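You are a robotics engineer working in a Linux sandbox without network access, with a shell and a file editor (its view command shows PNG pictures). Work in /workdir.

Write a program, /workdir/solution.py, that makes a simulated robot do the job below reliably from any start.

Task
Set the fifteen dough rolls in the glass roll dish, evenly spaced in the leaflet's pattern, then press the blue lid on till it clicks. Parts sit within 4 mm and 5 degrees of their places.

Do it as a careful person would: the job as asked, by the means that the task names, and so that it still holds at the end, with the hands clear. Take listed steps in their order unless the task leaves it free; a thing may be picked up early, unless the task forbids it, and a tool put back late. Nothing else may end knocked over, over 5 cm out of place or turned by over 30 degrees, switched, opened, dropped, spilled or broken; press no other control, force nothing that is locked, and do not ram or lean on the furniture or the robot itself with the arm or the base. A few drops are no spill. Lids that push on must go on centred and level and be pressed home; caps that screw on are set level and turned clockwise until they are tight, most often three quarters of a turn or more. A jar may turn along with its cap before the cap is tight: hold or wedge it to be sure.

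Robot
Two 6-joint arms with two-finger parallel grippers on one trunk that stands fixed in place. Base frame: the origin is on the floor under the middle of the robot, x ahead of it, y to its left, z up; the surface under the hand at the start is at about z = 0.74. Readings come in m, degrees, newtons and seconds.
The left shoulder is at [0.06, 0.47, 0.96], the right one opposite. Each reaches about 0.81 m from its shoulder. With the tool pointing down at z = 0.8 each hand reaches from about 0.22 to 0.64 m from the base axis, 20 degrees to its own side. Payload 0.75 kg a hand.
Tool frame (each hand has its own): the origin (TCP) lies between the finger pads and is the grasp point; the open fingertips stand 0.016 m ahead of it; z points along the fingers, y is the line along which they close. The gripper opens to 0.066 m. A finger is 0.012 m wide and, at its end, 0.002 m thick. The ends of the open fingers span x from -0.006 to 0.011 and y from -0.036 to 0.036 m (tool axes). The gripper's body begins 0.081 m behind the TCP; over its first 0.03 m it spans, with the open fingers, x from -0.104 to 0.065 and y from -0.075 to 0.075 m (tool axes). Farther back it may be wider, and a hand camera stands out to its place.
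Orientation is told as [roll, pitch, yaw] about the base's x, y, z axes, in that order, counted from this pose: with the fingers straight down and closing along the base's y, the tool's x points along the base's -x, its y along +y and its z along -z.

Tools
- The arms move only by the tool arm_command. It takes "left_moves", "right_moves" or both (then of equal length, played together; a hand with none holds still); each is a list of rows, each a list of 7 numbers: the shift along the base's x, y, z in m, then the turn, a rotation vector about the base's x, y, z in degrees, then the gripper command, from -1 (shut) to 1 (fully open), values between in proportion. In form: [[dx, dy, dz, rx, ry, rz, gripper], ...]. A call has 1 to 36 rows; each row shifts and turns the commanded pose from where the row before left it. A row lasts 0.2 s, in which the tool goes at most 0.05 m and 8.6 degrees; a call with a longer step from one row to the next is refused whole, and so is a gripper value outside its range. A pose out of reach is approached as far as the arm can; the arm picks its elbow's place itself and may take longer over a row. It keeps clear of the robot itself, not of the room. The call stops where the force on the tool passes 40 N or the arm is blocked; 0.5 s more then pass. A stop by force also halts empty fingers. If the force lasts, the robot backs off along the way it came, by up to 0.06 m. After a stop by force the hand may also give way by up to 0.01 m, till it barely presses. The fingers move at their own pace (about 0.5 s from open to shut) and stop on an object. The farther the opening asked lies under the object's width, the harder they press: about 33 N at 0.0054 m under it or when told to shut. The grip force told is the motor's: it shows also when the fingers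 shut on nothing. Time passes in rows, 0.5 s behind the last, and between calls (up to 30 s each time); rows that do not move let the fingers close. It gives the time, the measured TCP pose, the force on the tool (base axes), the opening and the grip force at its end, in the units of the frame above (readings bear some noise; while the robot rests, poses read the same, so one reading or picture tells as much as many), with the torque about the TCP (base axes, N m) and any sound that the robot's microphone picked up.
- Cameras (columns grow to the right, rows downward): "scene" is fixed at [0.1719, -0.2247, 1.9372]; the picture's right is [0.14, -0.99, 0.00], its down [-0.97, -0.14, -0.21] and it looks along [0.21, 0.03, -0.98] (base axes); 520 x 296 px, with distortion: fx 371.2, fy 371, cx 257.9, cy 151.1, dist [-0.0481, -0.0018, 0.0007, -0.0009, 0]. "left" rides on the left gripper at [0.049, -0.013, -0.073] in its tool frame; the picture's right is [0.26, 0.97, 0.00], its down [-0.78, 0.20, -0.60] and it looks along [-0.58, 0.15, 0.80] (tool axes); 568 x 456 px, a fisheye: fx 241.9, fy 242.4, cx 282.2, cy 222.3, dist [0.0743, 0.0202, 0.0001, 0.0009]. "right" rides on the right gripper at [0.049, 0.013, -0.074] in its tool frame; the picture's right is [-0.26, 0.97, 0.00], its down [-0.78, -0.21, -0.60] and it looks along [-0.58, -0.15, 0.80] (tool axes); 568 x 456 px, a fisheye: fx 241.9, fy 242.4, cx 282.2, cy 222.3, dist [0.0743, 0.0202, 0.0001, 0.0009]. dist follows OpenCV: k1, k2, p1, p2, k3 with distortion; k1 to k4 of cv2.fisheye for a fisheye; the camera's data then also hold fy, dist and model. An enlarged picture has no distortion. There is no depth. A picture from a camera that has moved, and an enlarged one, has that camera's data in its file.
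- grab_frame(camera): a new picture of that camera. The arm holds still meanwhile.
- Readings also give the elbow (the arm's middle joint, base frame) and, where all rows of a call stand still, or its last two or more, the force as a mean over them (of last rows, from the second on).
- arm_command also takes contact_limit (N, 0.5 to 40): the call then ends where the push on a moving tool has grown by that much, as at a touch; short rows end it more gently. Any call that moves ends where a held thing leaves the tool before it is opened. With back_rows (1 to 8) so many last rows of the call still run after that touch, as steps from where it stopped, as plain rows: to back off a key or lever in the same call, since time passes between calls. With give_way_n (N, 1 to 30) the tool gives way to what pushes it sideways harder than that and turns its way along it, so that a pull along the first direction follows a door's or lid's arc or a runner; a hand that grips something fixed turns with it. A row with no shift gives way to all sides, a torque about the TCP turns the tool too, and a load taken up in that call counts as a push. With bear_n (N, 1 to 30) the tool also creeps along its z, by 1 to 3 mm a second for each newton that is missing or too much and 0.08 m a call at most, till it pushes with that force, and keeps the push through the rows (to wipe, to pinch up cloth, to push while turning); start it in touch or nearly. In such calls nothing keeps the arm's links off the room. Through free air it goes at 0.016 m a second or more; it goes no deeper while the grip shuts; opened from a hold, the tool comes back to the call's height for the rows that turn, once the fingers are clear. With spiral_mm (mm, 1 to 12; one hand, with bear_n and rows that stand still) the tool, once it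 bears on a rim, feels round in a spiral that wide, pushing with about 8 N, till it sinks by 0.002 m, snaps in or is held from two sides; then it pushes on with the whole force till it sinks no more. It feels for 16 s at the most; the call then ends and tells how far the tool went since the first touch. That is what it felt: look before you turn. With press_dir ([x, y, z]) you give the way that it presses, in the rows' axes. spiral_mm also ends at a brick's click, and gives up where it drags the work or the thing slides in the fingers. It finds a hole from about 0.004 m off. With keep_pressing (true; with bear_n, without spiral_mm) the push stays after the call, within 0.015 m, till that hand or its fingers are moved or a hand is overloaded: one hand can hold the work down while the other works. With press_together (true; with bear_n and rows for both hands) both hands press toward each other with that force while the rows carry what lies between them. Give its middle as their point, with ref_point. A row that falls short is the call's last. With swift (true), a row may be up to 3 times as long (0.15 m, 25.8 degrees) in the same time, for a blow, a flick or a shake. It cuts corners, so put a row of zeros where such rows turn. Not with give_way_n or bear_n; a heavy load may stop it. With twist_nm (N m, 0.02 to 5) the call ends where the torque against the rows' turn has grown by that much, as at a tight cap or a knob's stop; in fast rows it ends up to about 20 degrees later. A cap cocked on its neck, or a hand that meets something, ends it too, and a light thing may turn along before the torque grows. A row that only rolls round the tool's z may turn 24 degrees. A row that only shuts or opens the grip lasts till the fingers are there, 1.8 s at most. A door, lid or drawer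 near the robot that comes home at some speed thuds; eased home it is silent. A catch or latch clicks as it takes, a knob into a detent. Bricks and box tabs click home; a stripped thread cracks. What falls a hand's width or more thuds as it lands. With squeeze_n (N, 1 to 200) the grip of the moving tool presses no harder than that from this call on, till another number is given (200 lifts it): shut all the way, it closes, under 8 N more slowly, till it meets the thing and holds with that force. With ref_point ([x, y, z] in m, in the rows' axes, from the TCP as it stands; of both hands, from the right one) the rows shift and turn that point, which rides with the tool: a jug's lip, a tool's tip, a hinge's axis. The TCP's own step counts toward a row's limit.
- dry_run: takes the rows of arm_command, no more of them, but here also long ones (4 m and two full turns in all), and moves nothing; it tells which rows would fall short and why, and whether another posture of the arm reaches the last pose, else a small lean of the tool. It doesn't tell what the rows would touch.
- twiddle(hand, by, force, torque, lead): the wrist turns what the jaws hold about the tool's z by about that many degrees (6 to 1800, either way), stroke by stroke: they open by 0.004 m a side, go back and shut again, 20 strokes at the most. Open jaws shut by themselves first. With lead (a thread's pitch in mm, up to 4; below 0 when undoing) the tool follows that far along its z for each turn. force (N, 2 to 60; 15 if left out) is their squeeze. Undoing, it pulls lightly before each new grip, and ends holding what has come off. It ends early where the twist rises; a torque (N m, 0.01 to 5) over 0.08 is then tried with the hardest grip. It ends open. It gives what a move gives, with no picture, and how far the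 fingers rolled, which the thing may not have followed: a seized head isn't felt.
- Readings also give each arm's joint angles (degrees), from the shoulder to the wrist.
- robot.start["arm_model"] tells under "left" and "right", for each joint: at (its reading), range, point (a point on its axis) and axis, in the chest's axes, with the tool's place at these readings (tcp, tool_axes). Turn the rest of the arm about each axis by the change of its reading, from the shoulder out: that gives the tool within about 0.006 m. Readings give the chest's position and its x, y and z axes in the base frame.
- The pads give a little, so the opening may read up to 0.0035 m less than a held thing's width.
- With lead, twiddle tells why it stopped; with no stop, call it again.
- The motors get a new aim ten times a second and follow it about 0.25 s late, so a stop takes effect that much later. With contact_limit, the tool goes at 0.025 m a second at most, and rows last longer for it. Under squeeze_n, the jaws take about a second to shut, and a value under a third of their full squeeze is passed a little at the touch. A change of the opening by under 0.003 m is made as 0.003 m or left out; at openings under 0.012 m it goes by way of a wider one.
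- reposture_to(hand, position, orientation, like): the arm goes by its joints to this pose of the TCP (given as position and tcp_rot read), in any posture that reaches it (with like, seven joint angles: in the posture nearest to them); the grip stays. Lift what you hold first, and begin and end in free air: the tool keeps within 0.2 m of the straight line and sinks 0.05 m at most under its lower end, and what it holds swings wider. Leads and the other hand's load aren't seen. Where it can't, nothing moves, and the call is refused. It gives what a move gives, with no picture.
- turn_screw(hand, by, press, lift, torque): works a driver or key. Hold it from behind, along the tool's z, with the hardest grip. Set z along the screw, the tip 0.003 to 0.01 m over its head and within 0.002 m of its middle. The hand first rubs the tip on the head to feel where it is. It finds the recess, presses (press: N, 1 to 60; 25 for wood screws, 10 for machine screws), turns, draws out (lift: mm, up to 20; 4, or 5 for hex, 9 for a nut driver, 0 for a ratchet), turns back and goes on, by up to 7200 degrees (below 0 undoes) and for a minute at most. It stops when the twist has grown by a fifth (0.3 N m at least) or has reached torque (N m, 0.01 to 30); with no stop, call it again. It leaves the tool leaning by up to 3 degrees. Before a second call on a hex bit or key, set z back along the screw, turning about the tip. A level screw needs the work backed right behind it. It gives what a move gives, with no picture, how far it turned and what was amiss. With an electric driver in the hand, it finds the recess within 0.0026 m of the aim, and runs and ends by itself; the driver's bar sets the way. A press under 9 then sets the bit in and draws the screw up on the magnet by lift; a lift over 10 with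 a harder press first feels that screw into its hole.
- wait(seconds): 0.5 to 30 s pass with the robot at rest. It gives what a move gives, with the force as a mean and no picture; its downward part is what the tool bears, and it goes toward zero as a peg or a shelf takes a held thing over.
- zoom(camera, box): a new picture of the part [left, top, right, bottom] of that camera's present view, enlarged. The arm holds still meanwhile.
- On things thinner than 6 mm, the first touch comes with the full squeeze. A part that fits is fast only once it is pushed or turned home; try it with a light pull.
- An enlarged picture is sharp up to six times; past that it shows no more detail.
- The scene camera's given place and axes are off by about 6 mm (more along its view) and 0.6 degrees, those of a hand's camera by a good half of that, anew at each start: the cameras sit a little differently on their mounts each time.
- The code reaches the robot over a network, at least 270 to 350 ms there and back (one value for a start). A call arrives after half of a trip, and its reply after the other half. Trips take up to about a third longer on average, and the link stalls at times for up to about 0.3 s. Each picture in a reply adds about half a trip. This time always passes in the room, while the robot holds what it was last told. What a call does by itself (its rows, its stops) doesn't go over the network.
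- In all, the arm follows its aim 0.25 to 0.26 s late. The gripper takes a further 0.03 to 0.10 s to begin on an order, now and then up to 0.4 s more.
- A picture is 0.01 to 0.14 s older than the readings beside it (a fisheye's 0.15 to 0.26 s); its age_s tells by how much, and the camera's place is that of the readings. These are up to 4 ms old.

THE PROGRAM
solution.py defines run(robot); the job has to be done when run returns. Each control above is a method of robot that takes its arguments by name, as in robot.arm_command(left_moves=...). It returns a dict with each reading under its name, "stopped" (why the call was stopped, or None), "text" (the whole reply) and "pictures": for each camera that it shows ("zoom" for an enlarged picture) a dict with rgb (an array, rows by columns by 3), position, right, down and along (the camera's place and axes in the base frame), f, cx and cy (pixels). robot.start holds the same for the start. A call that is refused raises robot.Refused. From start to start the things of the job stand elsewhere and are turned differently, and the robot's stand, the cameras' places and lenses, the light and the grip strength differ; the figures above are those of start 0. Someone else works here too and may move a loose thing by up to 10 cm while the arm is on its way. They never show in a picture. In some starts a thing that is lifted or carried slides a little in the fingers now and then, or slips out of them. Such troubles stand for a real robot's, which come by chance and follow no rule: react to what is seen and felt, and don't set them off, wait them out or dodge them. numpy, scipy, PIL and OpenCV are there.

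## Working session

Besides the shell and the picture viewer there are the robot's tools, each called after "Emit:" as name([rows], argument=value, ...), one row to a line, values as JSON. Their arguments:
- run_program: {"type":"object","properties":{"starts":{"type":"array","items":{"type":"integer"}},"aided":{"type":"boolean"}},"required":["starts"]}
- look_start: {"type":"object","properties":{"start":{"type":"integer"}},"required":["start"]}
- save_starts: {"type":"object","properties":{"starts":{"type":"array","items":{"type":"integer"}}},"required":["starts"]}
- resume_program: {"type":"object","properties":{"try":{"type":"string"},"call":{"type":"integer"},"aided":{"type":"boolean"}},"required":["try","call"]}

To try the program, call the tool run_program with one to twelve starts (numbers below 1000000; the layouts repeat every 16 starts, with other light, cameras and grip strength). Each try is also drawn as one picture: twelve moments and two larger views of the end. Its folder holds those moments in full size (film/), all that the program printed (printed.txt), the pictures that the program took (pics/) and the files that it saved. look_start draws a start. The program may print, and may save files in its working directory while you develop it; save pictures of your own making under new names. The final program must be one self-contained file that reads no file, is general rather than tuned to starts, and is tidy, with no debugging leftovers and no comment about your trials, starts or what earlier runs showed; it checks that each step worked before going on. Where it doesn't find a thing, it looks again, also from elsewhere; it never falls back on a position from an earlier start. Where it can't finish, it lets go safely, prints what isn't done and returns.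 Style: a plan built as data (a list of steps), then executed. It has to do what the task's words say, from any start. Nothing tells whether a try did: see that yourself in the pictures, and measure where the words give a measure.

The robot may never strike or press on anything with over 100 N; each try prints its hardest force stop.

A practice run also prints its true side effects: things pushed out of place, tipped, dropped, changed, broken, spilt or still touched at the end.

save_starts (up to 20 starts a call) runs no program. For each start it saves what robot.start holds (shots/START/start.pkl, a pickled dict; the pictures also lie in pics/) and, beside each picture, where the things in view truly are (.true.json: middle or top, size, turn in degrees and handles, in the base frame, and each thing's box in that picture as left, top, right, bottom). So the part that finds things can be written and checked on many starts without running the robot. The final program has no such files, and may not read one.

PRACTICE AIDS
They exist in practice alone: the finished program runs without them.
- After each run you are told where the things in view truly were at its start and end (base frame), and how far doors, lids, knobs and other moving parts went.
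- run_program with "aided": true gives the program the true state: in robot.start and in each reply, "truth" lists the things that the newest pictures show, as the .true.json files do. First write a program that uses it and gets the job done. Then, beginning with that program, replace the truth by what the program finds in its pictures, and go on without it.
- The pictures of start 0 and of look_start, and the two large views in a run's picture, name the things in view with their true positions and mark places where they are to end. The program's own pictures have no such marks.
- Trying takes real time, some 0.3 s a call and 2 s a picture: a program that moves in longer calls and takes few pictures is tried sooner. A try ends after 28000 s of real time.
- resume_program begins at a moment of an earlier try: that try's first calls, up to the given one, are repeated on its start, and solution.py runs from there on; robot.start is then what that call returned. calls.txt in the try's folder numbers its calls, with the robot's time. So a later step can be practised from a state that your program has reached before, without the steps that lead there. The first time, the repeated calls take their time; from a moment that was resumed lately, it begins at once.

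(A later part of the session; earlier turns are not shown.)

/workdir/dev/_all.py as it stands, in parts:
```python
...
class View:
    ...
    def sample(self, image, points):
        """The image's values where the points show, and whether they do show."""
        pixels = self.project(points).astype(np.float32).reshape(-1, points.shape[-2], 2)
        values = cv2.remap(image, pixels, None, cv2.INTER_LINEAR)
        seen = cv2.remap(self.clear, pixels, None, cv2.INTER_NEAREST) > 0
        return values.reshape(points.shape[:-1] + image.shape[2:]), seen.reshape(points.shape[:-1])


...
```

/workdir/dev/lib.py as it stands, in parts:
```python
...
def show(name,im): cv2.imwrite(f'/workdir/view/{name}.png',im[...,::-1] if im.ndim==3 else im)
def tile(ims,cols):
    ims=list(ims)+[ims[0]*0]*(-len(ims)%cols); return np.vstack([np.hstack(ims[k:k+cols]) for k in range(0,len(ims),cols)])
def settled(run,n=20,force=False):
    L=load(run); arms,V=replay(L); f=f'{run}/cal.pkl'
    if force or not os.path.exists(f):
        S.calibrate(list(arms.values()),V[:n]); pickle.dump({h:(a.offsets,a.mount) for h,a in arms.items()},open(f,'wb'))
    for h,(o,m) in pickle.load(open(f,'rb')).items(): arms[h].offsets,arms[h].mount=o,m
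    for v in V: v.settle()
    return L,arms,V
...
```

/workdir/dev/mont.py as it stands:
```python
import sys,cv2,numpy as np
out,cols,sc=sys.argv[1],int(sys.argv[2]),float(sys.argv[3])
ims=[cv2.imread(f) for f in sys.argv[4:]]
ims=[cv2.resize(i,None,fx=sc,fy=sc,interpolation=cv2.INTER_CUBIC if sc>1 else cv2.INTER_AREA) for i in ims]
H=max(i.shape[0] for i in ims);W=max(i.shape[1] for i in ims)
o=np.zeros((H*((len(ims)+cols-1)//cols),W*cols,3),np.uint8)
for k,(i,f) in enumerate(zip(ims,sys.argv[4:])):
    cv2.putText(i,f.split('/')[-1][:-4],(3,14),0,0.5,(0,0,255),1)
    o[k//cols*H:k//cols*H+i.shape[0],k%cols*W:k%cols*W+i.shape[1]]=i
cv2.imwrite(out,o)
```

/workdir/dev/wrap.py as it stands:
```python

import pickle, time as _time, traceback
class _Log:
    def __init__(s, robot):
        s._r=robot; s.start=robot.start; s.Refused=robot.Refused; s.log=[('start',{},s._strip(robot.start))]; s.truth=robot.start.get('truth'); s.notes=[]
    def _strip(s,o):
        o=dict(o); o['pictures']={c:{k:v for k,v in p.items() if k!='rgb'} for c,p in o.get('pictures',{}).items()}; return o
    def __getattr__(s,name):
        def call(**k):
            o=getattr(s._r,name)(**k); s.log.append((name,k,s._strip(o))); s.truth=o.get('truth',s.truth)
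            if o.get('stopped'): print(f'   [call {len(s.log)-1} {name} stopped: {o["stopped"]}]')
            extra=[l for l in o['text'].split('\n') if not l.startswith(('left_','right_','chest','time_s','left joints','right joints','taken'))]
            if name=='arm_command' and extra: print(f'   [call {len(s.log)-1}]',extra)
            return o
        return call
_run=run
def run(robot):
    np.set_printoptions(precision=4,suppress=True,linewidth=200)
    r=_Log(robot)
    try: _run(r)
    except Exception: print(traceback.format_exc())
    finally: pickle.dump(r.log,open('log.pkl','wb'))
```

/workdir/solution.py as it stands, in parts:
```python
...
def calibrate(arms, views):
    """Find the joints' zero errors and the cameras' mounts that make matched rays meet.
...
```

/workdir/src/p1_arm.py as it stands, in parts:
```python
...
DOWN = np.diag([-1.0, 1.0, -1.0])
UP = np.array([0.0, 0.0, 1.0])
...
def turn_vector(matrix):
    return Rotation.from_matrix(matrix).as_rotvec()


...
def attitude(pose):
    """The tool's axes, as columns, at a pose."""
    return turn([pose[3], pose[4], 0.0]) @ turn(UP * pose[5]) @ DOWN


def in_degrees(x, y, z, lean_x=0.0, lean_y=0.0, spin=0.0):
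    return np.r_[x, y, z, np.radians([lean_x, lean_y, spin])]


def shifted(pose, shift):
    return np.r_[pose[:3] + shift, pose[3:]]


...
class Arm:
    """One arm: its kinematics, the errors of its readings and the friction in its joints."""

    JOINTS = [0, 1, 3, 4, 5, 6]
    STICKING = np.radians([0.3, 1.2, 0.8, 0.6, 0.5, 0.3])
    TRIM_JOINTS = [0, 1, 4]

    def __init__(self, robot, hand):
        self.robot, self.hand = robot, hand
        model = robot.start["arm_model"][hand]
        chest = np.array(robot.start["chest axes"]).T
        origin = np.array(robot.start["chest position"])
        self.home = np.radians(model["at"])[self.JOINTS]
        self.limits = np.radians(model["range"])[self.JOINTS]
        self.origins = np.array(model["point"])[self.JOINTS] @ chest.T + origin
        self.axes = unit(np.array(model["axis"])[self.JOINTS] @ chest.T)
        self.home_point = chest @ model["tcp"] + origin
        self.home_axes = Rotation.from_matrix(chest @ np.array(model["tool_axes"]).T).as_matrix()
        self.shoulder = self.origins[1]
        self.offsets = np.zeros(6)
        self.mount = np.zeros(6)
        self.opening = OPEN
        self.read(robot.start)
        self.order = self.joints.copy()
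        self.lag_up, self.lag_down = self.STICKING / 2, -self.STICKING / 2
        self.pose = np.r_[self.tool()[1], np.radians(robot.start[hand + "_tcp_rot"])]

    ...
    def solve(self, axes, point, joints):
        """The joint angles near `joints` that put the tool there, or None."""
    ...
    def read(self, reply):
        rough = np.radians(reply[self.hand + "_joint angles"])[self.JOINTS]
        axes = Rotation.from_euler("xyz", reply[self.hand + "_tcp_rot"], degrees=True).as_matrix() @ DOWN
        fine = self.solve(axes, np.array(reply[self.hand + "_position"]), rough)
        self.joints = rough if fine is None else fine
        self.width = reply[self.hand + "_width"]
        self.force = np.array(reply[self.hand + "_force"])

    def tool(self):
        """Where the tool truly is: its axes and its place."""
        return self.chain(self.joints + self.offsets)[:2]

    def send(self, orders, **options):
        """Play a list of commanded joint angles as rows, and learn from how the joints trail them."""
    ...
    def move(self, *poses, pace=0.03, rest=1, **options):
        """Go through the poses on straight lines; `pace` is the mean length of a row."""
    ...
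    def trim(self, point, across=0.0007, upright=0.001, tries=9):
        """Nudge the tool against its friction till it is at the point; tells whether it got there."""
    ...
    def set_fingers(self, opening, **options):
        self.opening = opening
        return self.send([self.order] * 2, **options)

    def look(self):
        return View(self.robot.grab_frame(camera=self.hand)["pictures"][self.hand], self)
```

```bash
cd /workdir && python3 - <<'E'
s=open('src/p1_arm.py').read()
s=s.replace("""        self.order = self.joints.copy()
        self.lag_up, self.lag_down = self.STICKING / 2, -self.STICKING / 2
""","""        self.order = self.solve(DOWN, self.tool()[1] + UP * self.SAG, self.joints)
        self.lag_up, self.lag_down = (self.order - self.joints + sign * self.STICKING / 2 for sign in (1, -1))
""").replace("""    STICKING = np.radians([0.3, 1.2, 0.8, 0.6, 0.5, 0.3])
""","""    STICKING = np.radians([0.25, 1.35, 0.85, 0.35, 0.45, 0.35])
    SAG = 0.007
""")
open('src/p1_arm.py','w').write(s)
E
cat > dev/e2.py <<'E'

SWEEP = [(0.34, 0.20, 1.00, 0, 20, 0), (0.30, 0.30, 0.93, -20, -15, -30), (0.43, 0.28, 0.95, -15, 0, -55), (0.47, 0.22, 0.98, 10, -18, 10),
         (0.44, 0.12, 0.91, -10, -15, -20), (0.33, 0.08, 0.94, 15, 0, 35), (0.36, 0.12, 0.97, -15, 10, -90), (0.31, 0.15, 0.96, 0, 8, -130),(0.40, 0.34, 1.0, -5, 18, -15)]
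def run(robot):
    left,right=arms=[Arm(robot,h) for h in('left','right')]
    def mir(a,p):
        s=np.sign(a.shoulder[1]); return in_degrees(*(np.array(p)*[1,s,1,s,1,s]))
    park=(0.32,0.5,1.0,0,0,0); views=[]
    right.move(mir(right,park))
    for a in (left,right):
        for p in SWEEP:
            a.move(mir(a,p),rest=2); views.append(a.look())
        if a is right:
            for p in [(0.44,0.6,1.02,0,15,15),(0.44,0.68,1.0,0,10,-60)]: a.move(mir(a,p),rest=2); views.append(a.look())
        else: a.move(mir(a,park))
    X,n,g=calibrate(arms,views)
    a=right
    T=robot.start['truth']; D=[t for t in T if t['name']=='glass roll dish'][0]; Ld=[t for t in T if 'lid' in t['name']][0]
    def st(tag,o=None):
        R,p=a.tool(); l=[t for t in robot.truth if 'lid' in t['name']]; d=[t for t in robot.truth if 'glass' in t['name']]
        print(tag,p.round(4),np.degrees(turn_vector(R@attitude(a.pose).T)).round(1),'F',a.force,'w',a.width,[(t['centre'],t['yaw'],t['tilt'],t['foot_top_z']) for t in l+d])
    g=np.r_[Ld['centre'][:2],0.790,0,0,np.radians(Ld['yaw'])]
    a.opening=0.05
    a.move(shifted(g,UP*0.12)); a.move(shifted(g,UP*0.12)); a.look(); st('hover')
    a.move(shifted(g,UP*0.05)); a.look()
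    a.move(shifted(g,UP*0.005),pace=0.01); a.move(g); a.trim(g[:3]); a.look(); st('down')
    a.set_fingers(0.0,squeeze_n=20); a.look(); st('shut')
    a.move(shifted(g,UP*0.03),pace=0.008); a.look(); st('lift')
    a.move(shifted(g,UP*0.11),pace=0.015); a.look(); st('lift')
    t=np.r_[D['centre'][:2],0.85,0,0,np.radians(D['yaw']+180)]
    a.move(shifted(t,UP*0.05),pace=0.015); a.move(shifted(t,UP*0.05)); a.look(); st('over')
    a.move(shifted(t,UP*0.012),pace=0.008); a.move(shifted(t,UP*0.008));a.trim(t[:3]+UP*0.008); a.look(); st('near')
    for dz in (0.003,-0.002,-0.006,-0.010,-0.014):
        a.move(shifted(t,UP*dz),rest=3); a.look(); st(f'dz{dz}')
    for f in (8,16,24,30):
        o=a.send([a.order]*10,bear_n=f); a.look(); st(f'bear{f}')
        if 'click' in o['text']: break
    a.set_fingers(0.045); a.pose[:3]=a.tool()[1]; a.move(shifted(a.pose,UP*0.12)); a.look(); st('free')
    for p in [(0.34,0.25,1.02,0,20,0),(0.33,0.33,0.93,0,-10,-60)]: a.move(mir(a,p),rest=2); a.look()
E
cat src/p*.py dev/e2.py dev/wrap.py > solution.py
```

```text
(no output)
```

Emit:
run_program(starts=[3], aided=true)

```text
start 3: the program ran to its end; ended at 165 s after 89 calls; force stops 0; side effects: none; picture: runs/006_start3/film.png
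truly, at the start (base frame, m): glass roll dish middle [0.357, -0.246, 0.767], turned -89.0 degrees; rye dough roll middle [0.382, 0.247, 0.758], turned 61.0 degrees; white dough roll middle [0.296, 0.005, 0.77], turned -153.0 degrees; poppy seed dough roll middle [0.475, 0.154, 0.77], turned -32.0 degrees; white dough roll middle [0.386, 0.167, 0.77], turned 60.0 degrees; rye dough roll middle [0.279, 0.161, 0.77], turned -170.0 degrees; white dough roll middle [0.498, 0.244, 0.758], turned -98.0 degrees; poppy seed dough roll middle [0.619, 0.064, 0.758], turned -40.0 degrees; rye dough roll middle [0.384, 0.091, 0.77], turned -100.0 degrees; poppy seed dough roll middle [0.575, -0.222, 0.758], turned -97.0 degrees; white dough roll middle [0.241, 0.093, 0.77], turned 0.0 degrees; white dough roll middle [0.374, -0.003, 0.77], turned -104.0 degrees; poppy seed dough roll middle [0.3, 0.253, 0.758], turned -48.0 degrees; white dough roll middle [0.46, 0.038, 0.77], turned 80.0 degrees; rye dough roll middle [0.543, 0.007, 0.77], turned -41.0 degrees; roll dish lid middle [0.46, -0.645, 0.766], turned -1.0 degrees
truly, at the end (base frame, m): glass roll dish middle [0.357, -0.246, 0.767], turned -89.0 degrees; rye dough roll middle [0.382, 0.247, 0.758], turned 61.0 degrees; white dough roll middle [0.296, 0.005, 0.77], turned -153.0 degrees; poppy seed dough roll middle [0.475, 0.154, 0.77], turned -32.0 degrees; white dough roll middle [0.386, 0.167, 0.77], turned 60.0 degrees; rye dough roll middle [0.279, 0.161, 0.77], turned -170.0 degrees; white dough roll middle [0.498, 0.244, 0.758], turned -98.0 degrees; poppy seed dough roll middle [0.619, 0.064, 0.758], turned -40.0 degrees; rye dough roll middle [0.384, 0.091, 0.77], turned -100.0 degrees; poppy seed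 dough roll middle [0.575, -0.222, 0.758], turned -97.0 degrees; white dough roll middle [0.241, 0.093, 0.77], turned 0.0 degrees; rye dough roll middle [0.544, -0.116, 0.758], turned -148.0 degrees; white dough roll middle [0.374, -0.003, 0.77], turned -104.0 degrees; poppy seed dough roll middle [0.3, 0.253, 0.758], turned -48.0 degrees; white dough roll middle [0.46, 0.038, 0.77], turned 80.0 degrees; rye dough roll middle [0.543, 0.007, 0.77], turned -41.0 degrees
[0.4 0.3 0. ] F [ 0.2 -0.7 -7.6] w 0.0156 [([0.461, -0.64, 0.795], -1.0, 0, [0.768, 0.821]), ([0.357, -0.246, 0.767], -89.0, 0, [0.74, 0.795])]
lift [ 0.4591 -0.6469  0.902 ] [-0.3 -0.1 -0.2] F [ 4.5 -0.5 -5. ] w 0.0156 [([0.459, -0.643, 0.879], -1.0, 0, [0.851, 0.907]), ([0.357, -0.246, 0.767], -89.0, 0, [0.74, 0.795])]
over [ 0.3599 -0.2455  0.9003] [ 0.1 -0.5 -0.3] F [ 2.5  3.3 -1. ] w 0.0156 [([0.362, -0.245, 0.875], 91.0, 0, [0.848, 0.903]), ([0.357, -0.246, 0.767], -89.0, 0, [0.74, 0.795])]
near [ 0.3575 -0.2458  0.8588] [ 0.1 -0.4  0.1] F [ 6.8  5.2 -4.7] w 0.0156 [([0.36, -0.245, 0.834], 91.0, 0, [0.806, 0.861]), ([0.357, -0.246, 0.767], -89.0, 0, [0.74, 0.795])]
dz0.003 [ 0.3562 -0.2461  0.8527] [-0.1  0.1 -0.3] F [0.9 0.3 1.2] w 0.0156 [([0.358, -0.246, 0.828], 90.0, 1, [0.8, 0.856]), ([0.357, -0.246, 0.767], -89.0, 0, [0.74, 0.795])]
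dz-0.002 [ 0.3573 -0.2462  0.848 ] [0.1 0.1 0.3] F [0.9 1.4 1.6] w 0.0156 [([0.359, -0.246, 0.823], 91.0, 1, [0.794, 0.852]), ([0.357, -0.246, 0.767], -89.0, 0, [0.74, 0.795])]
dz-0.006 [ 0.3572 -0.2455  0.8439] [0.1 0.1 0.2] F [0.9 0.7 1. ] w 0.0156 [([0.359, -0.245, 0.819], 91.0, 1, [0.79, 0.848]), ([0.357, -0.246, 0.767], -89.0, 0, [0.74, 0.795])]
dz-0.01 [ 0.3564 -0.246   0.84  ] [0.  0.2 0.3] F [0.4 0.  2.7] w 0.0156 [([0.358, -0.246, 0.815], 91.0, 1, [0.787, 0.843]), ([0.357, -0.246, 0.767], -89.0, 0, [0.74, 0.795])]
dz-0.014 [ 0.3553 -0.2462  0.8374] [-0.1  0.1 -0.1] F [-2.9 -0.3  7.8] w 0.0156 [([0.357, -0.246, 0.813], 91.0, 0, [0.787, 0.839]), ([0.357, -0.246, 0.767], -89.0, 0, [0.74, 0.795])]
bear8 [ 0.3553 -0.2461  0.8373] [-0.1 -0.  -0.1] F [-3.1 -1.1  9.5] w 0.0156 [([0.357, -0.246, 0.813], 91.0, 0, [0.787, 0.839]), ([0.357, -0.246, 0.767], -89.0, 0, [0.74, 0.795])]
bear16 [ 0.3556 -0.2459  0.8371] [ 0.  -0.1 -0.1] F [-3.3 -3.5 16.3] w 0.0156 [([0.358, -0.245, 0.812], 91.0, 0, [0.786, 0.839]), ([0.357, -0.246, 0.767], -89.0, 0, [0.74, 0.795])]
   [call 79] ['heard: snap']
bear24 [ 0.3552 -0.2455  0.833 ] [ 0.1 -0.2  0.1] F [-8.  -6.7 22.6] w 0.0156 [([0.357, -0.246, 0.811], 91.0, 0, [0.785, 0.838]), ([0.357, -0.246, 0.767], -89.0, 0, [0.74, 0.795])]
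bear30 [ 0.3555 -0.244   0.828 ] [ 0.3 -0.3  0.2] F [-8.9 -6.7 29.6] w 0.0159 [([0.357, -0.246, 0.811], 91.0, 0, [0.785, 0.838]), ([0.357, -0.246, 0.767], -89.0, 0, [0.74, 0.795])]
free [ 0.3505 -0.2479  0.9376] [-1.4  2.3  0.5] F [ 0.4  0.1 -5.6] w 0.0447 [([0.357, -0.246, 0.811], 91.0, 0, [0.785, 0.837]), ([0.357, -0.246, 0.767], -89.0, 0, [0.74, 0.795])]
```

```bash
cd /workdir && head -5 runs/006_start3/printed.txt; python3 dev/mont.py view/b.png 4 0.75 $(ls runs/006_start3/pics/*.png | grep -v 000_ | tail -20 | sed -n '1,10p;13p;16,20p')
```

```text
hover [ 0.4591 -0.644   0.905 ] [ 0.5  0.8 -0.1] F [-6.8  3.9 -1.1] w 0.0499 [([0.46, -0.645, 0.766], -1.0, 0, [0.74, 0.792]), ([0.357, -0.246, 0.767], -89.0, 0, [0.74, 0.795])]
down [ 0.4599 -0.6452  0.7901] [ 0.   0.  -0.1] F [ 2.4 -1.2  4.3] w 0.0499 [([0.46, -0.645, 0.766], -1.0, 0, [0.74, 0.792]), ([0.357, -0.246, 0.767], -89.0, 0, [0.74, 0.795])]
shut [ 0.4594 -0.6455  0.7888] [-0.1 -0.1 -0.1] F [ 2.6 -1.4  6.1] w 0.0156 [([0.46, -0.643, 0.766], -1.0, 0, [0.74, 0.792]), ([0.357, -0.246, 0.767], -89.0, 0, [0.74, 0.795])]
lift [ 0.4599 -0.6428  0.817 ] [0.4 0.3 0. ] F [ 0.2 -0.7 -7.6] w 0.0156 [([0.461, -0.64, 0.795], -1.0, 0, [0.768, 0.821]), ([0.357, -0.246, 0.767], -89.0, 0, [0.74, 0.795])]
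lift [ 0.4591 -0.6469  0.902 ] [-0.3 -0.1 -0.2] F [ 4.5 -0.5 -5. ] w 0.0156 [([0.459, -0.643, 0.879], -1.0, 0, [0.851, 0.907]), ([0.357, -0.246, 0.767], -89.0, 0, [0.74, 0.795])]
```

View /workdir/view/b.png

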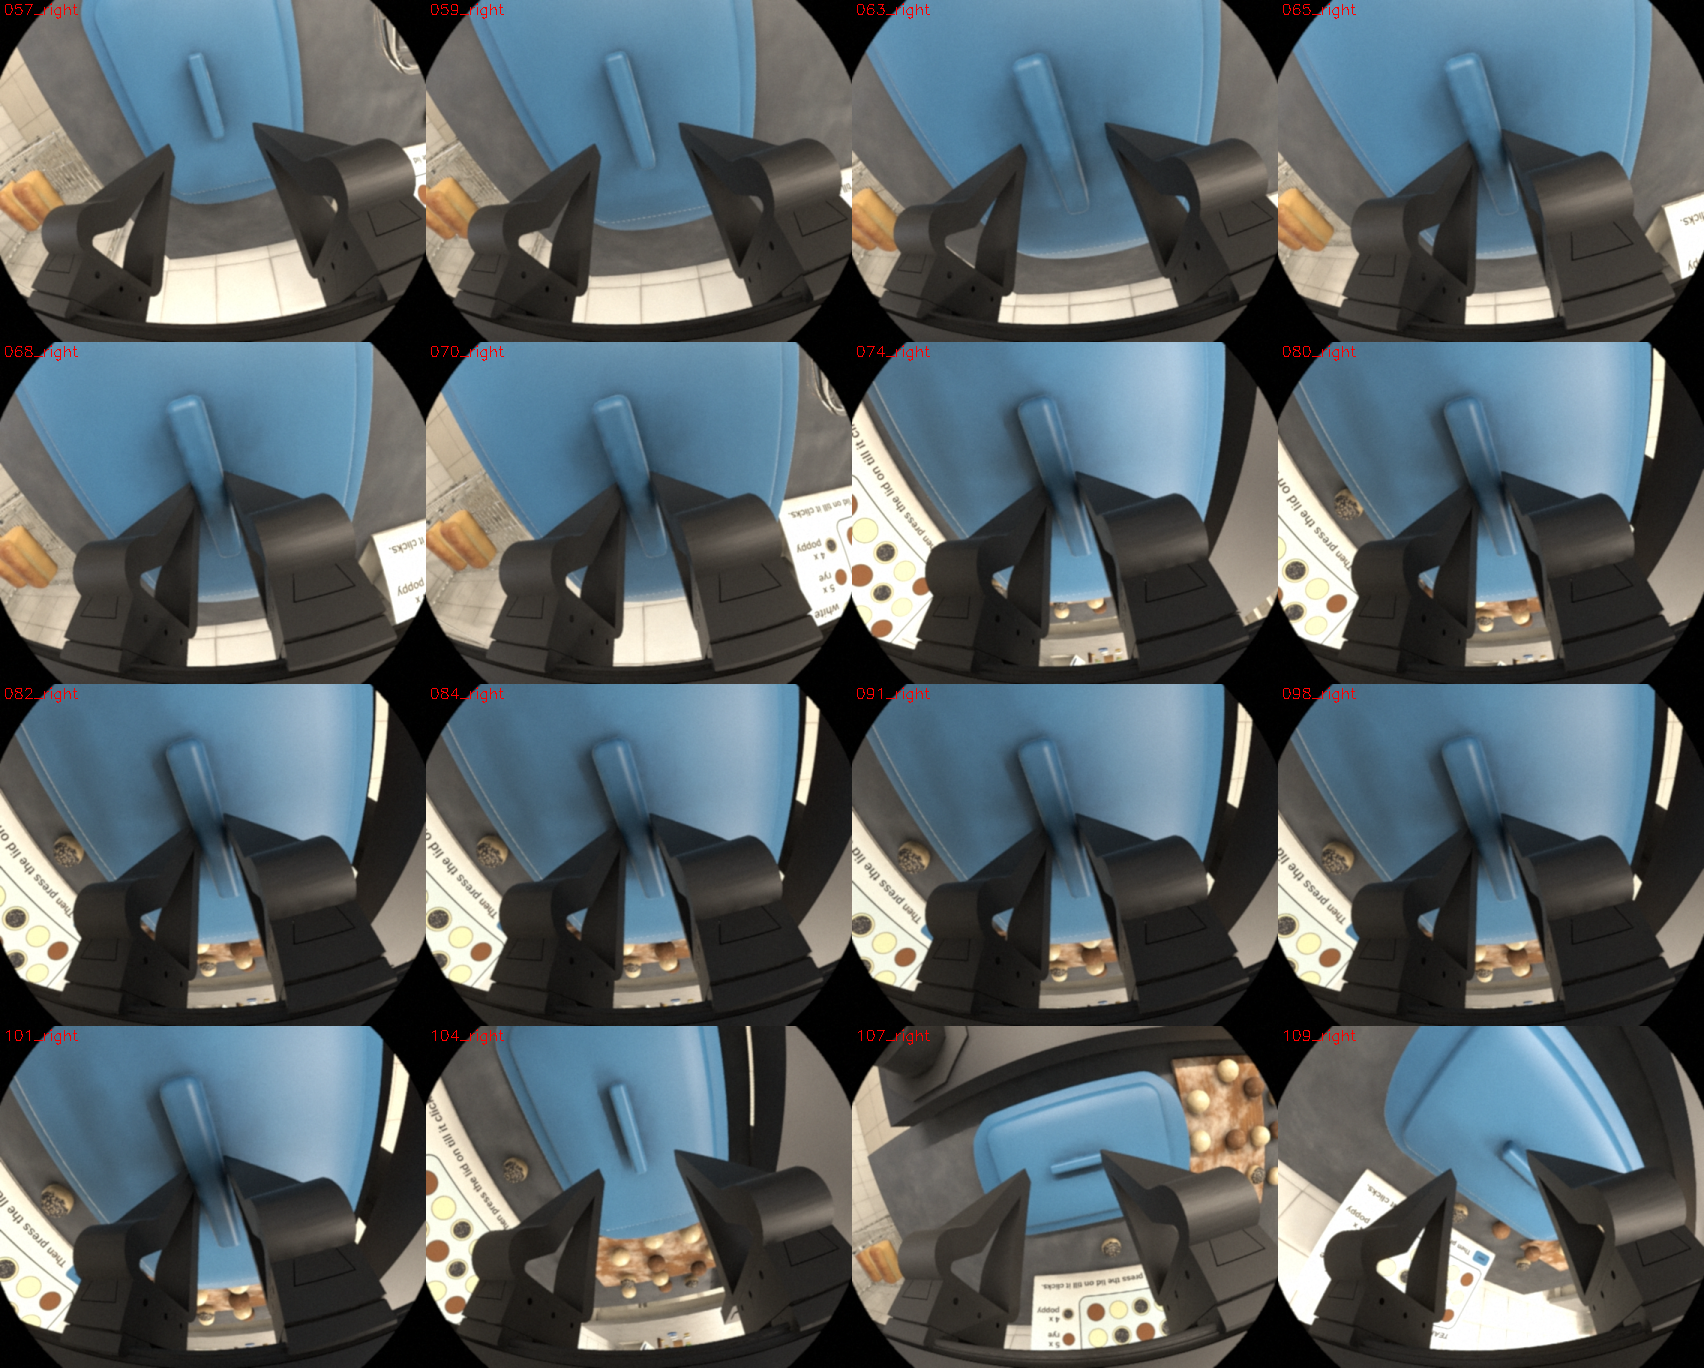

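```bash
cd /workdir && cat > dev/cover.py <<'E'
import sys; sys.path.insert(0,'dev')
from lib import *
L,arms,V=settled('runs/006_start3')
X=np.stack(np.meshgrid(np.arange(0.75,0.14,-0.05),np.arange(0.5,-0.91,-0.05),[0.765],indexing='ij'),-1)[:,:,0]
c=0
for v in V[:20]:
    _,seen=v.sample(v.rgb,X); c=c+(seen&(np.linalg.norm(X-v.position,axis=-1)<0.45))
print('     ',' '.join('%3d'%round(y*100) for y in X[0,:,1]))
for x,r in zip(X[:,0,0],c): print('%.2f '%x,' '.join('%3d'%k for k in r))
ims=[]
for v in [V[0],V[9],V[24],V[-3]]:
    im=cv2.resize(v.rgb,None,fx=1.6,fy=1.6); m=cv2.resize(v.clear,None,fx=1.6,fy=1.6,interpolation=cv2.INTER_NEAREST)
    im=(255*(im/255)**0.6).astype(np.uint8)
    cs,_=cv2.findContours(m,cv2.RETR_LIST,cv2.CHAIN_APPROX_NONE); cv2.drawContours(im,cs,-1,(255,0,0),1); ims.append(im)
show('a',tile(ims,2))
E
python3 dev/cover.py
```

```text
       50  45  40  35  30  25  20  15  10   5   0  -5 -10 -15 -20 -25 -30 -35 -40 -45 -50 -55 -60 -65 -70 -75 -80 -85 -90
0.75    0   1   1   0   0   1   0   1   1   1   1   1   1   1   0   1   0   0   1   0   0   0   0   0   0   0   0   0   0
0.70    1   1   1   1   1   1   0   3   2   2   4   3   3   3   0   1   1   1   1   1   1   0   0   1   0   0   1   1   0
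0.65    1   1   4   3   2   2   2   4   4   6   5   5   4   4   2   2   2   4   4   2   1   1   0   1   1   1   1   1   1
0.60    0   3   4   4   5   5   6   5   4   6   6   7   4   5   5   6   5   4   4   3   2   1   1   1   1   2   2   1   1
0.55    2   3   5   5   6   6   8   6   6   7   8   6   6   7   7   7   6   6   5   5   4   2   2   1   1   2   2   1   1
0.50    2   3   5   5   6   7   8   7   7   9   9   9   8   8   8   8   7   6   6   5   3   2   3   2   2   2   2   1   1
0.45    3   2   4   7   7   8   9   9   7   7   7   8   8   8   8   9   8   8   5   5   5   4   3   2   2   2   1   1   1
0.40    3   3   3   5   6   7   8   9   6   7   8   7   6   8   8   5   6   6   5   4   4   3   3   3   2   2   2   1   1
0.35    2   3   3   3   5   5   6   8   8   8   8   9   9   7   7   6   5   4   5   5   5   2   3   3   2   2   2   2   0
0.30    2   3   3   3   4   6   6   8   9   9   7  10   9   8   6   6   4   4   4   4   3   3   3   3   2   2   2   1   0
0.25    1   2   3   3   3   5   6   8  10   8  10   9  10   9   6   5   5   3   3   2   2   3   3   2   2   2   1   0   0
0.20    1   2   2   3   4   4   4   6   8   8   8   8   8   7   4   4   4   4   2   2   2   2   3   2   2   1   0   0   0
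0.15    0   1   1   3   3   3   3   3   3   4   4   5   4   3   3   3   3   3   2   1   0   1   1   2   1   0   0   0   0
```

View /workdir/view/a.png

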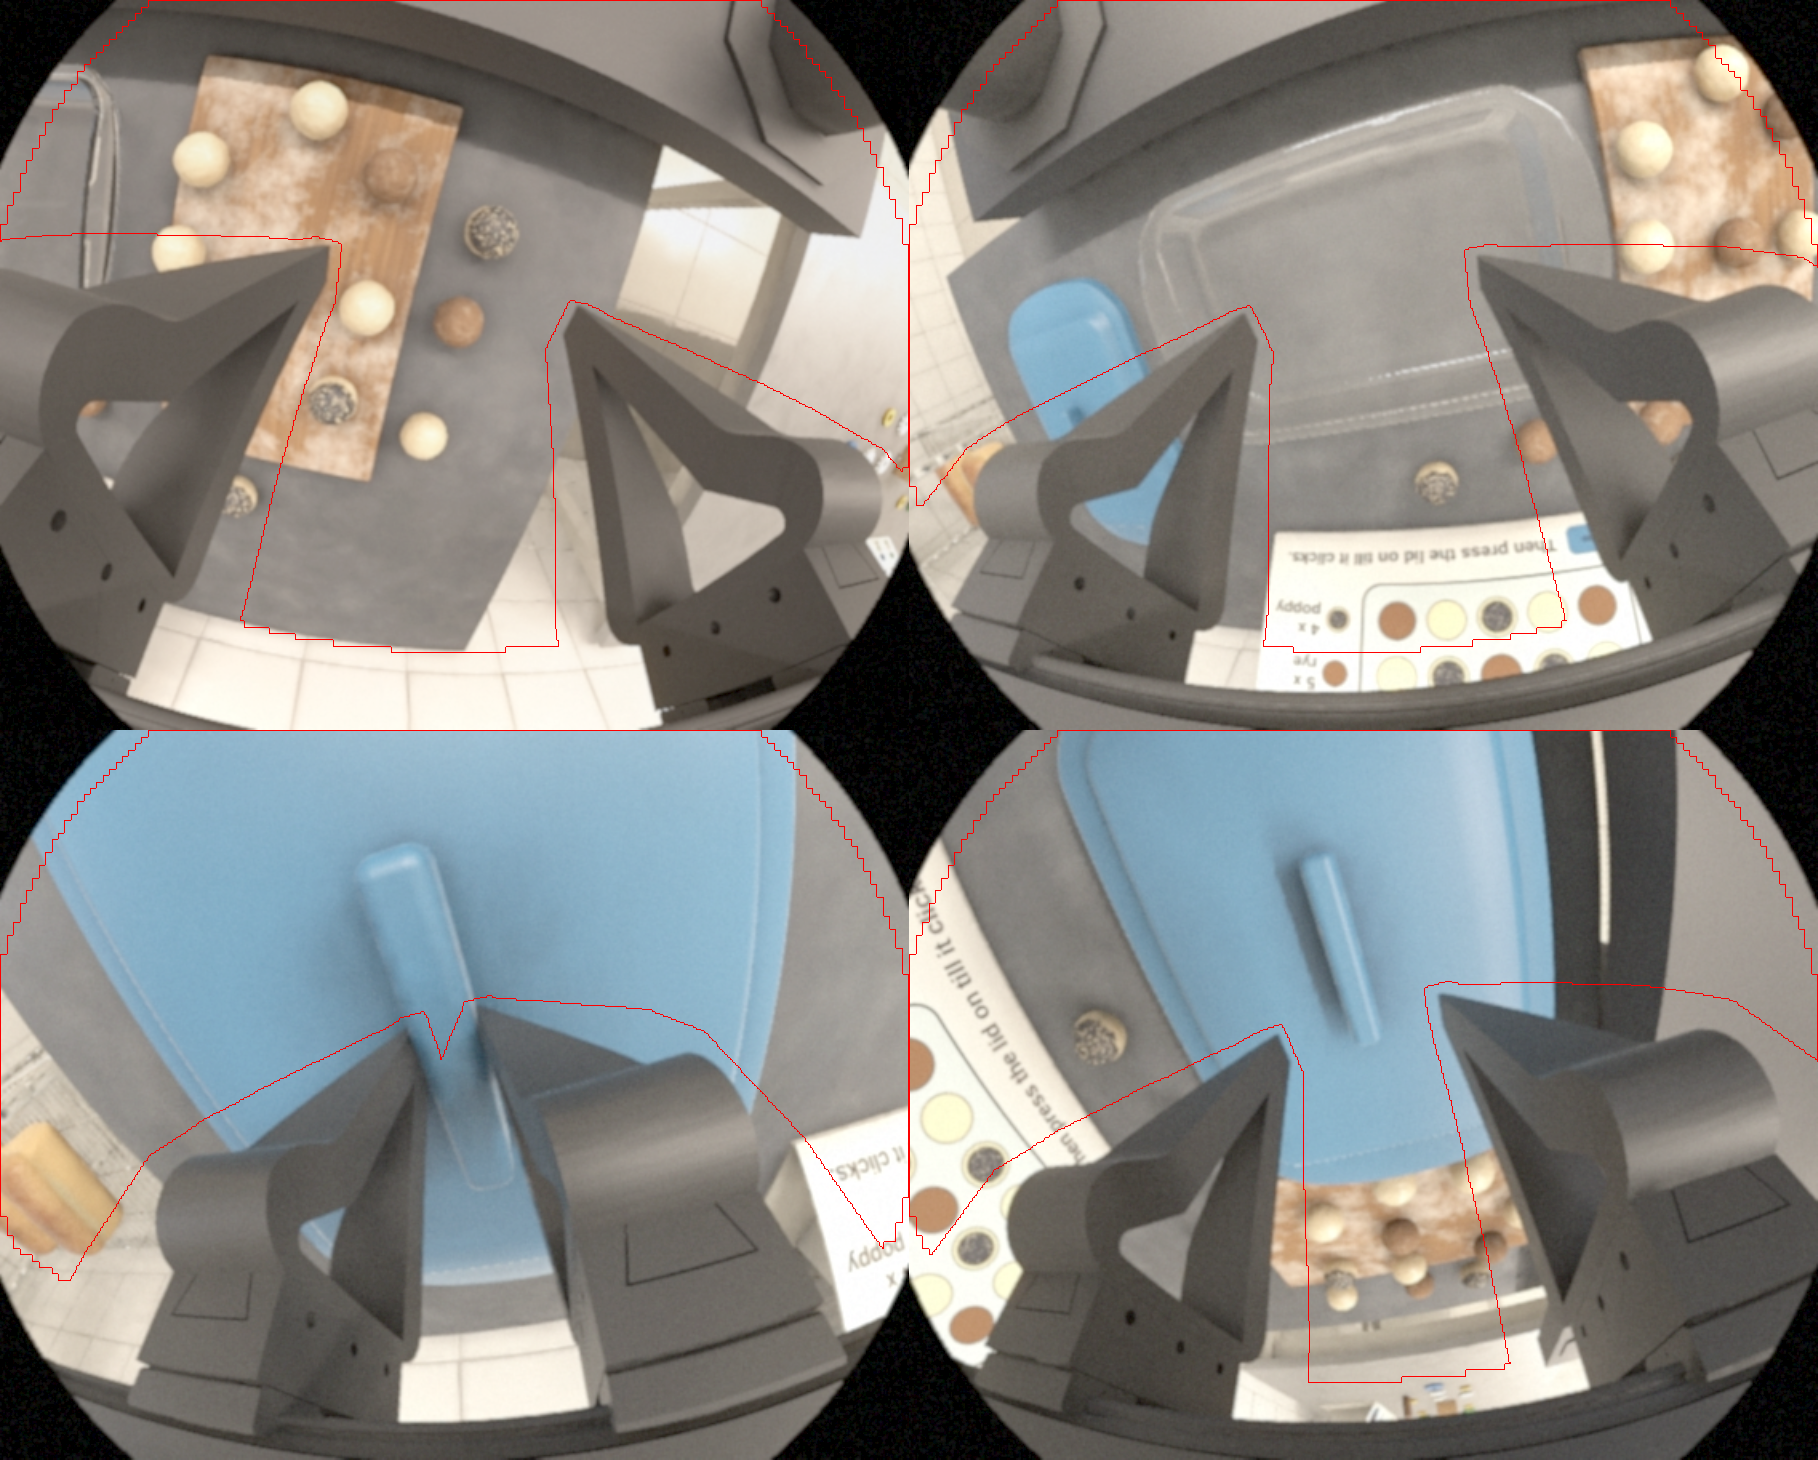

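```bash
cd /workdir && cat > dev/e3.py <<'E'

SWEEP = [(0.34, 0.20, 1.00, 0, 20, 0), (0.30, 0.30, 0.93, -20, -15, -30), (0.43, 0.28, 0.95, -15, 0, -55), (0.47, 0.22, 0.98, 10, -18, 10),
         (0.44, 0.12, 0.91, -10, -15, -20), (0.33, 0.08, 0.94, 15, 0, 35), (0.36, 0.12, 0.97, -15, 10, -90), (0.31, 0.15, 0.96, 0, 8, -130),(0.40, 0.34, 1.0, -5, 18, -15)]
def run(robot):
    left,right=arms=[Arm(robot,h) for h in('left','right')]
    def mir(a,p):
        s=np.sign(a.shoulder[1]); return in_degrees(*(np.array(p)*[1,s,1,s,1,s]))
    park=(0.32,0.5,1.0,0,0,0); views=[]
    right.move(mir(right,park))
    for a in (left,right):
        for p in SWEEP:
            a.move(mir(a,p),rest=2); views.append(a.look())
        if a is right:
            for p in [(0.44,0.6,1.02,0,15,15),(0.44,0.68,1.0,0,10,-60)]: a.move(mir(a,p),rest=2); views.append(a.look())
        else: a.move(mir(a,park))
    X,n,g=calibrate(arms,views)
    D=[t for t in robot.start['truth'] if t['name']=='glass roll dish'][0]['centre']
    for p in [(D[0]+0.03,D[1],0.99,0,20,0),(D[0]+0.04,D[1]-0.05,0.86,0,0,45),(D[0]-0.05,D[1]+0.1,0.86,0,10,-45),(0.40,D[1],0.93,0,-20,0)]:
        try: right.move(in_degrees(*p),rest=2); right.look()
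        except Trouble: print('skip',p)
E
cat src/p*.py dev/e3.py dev/wrap.py > solution.py
```

```text
(no output)
```

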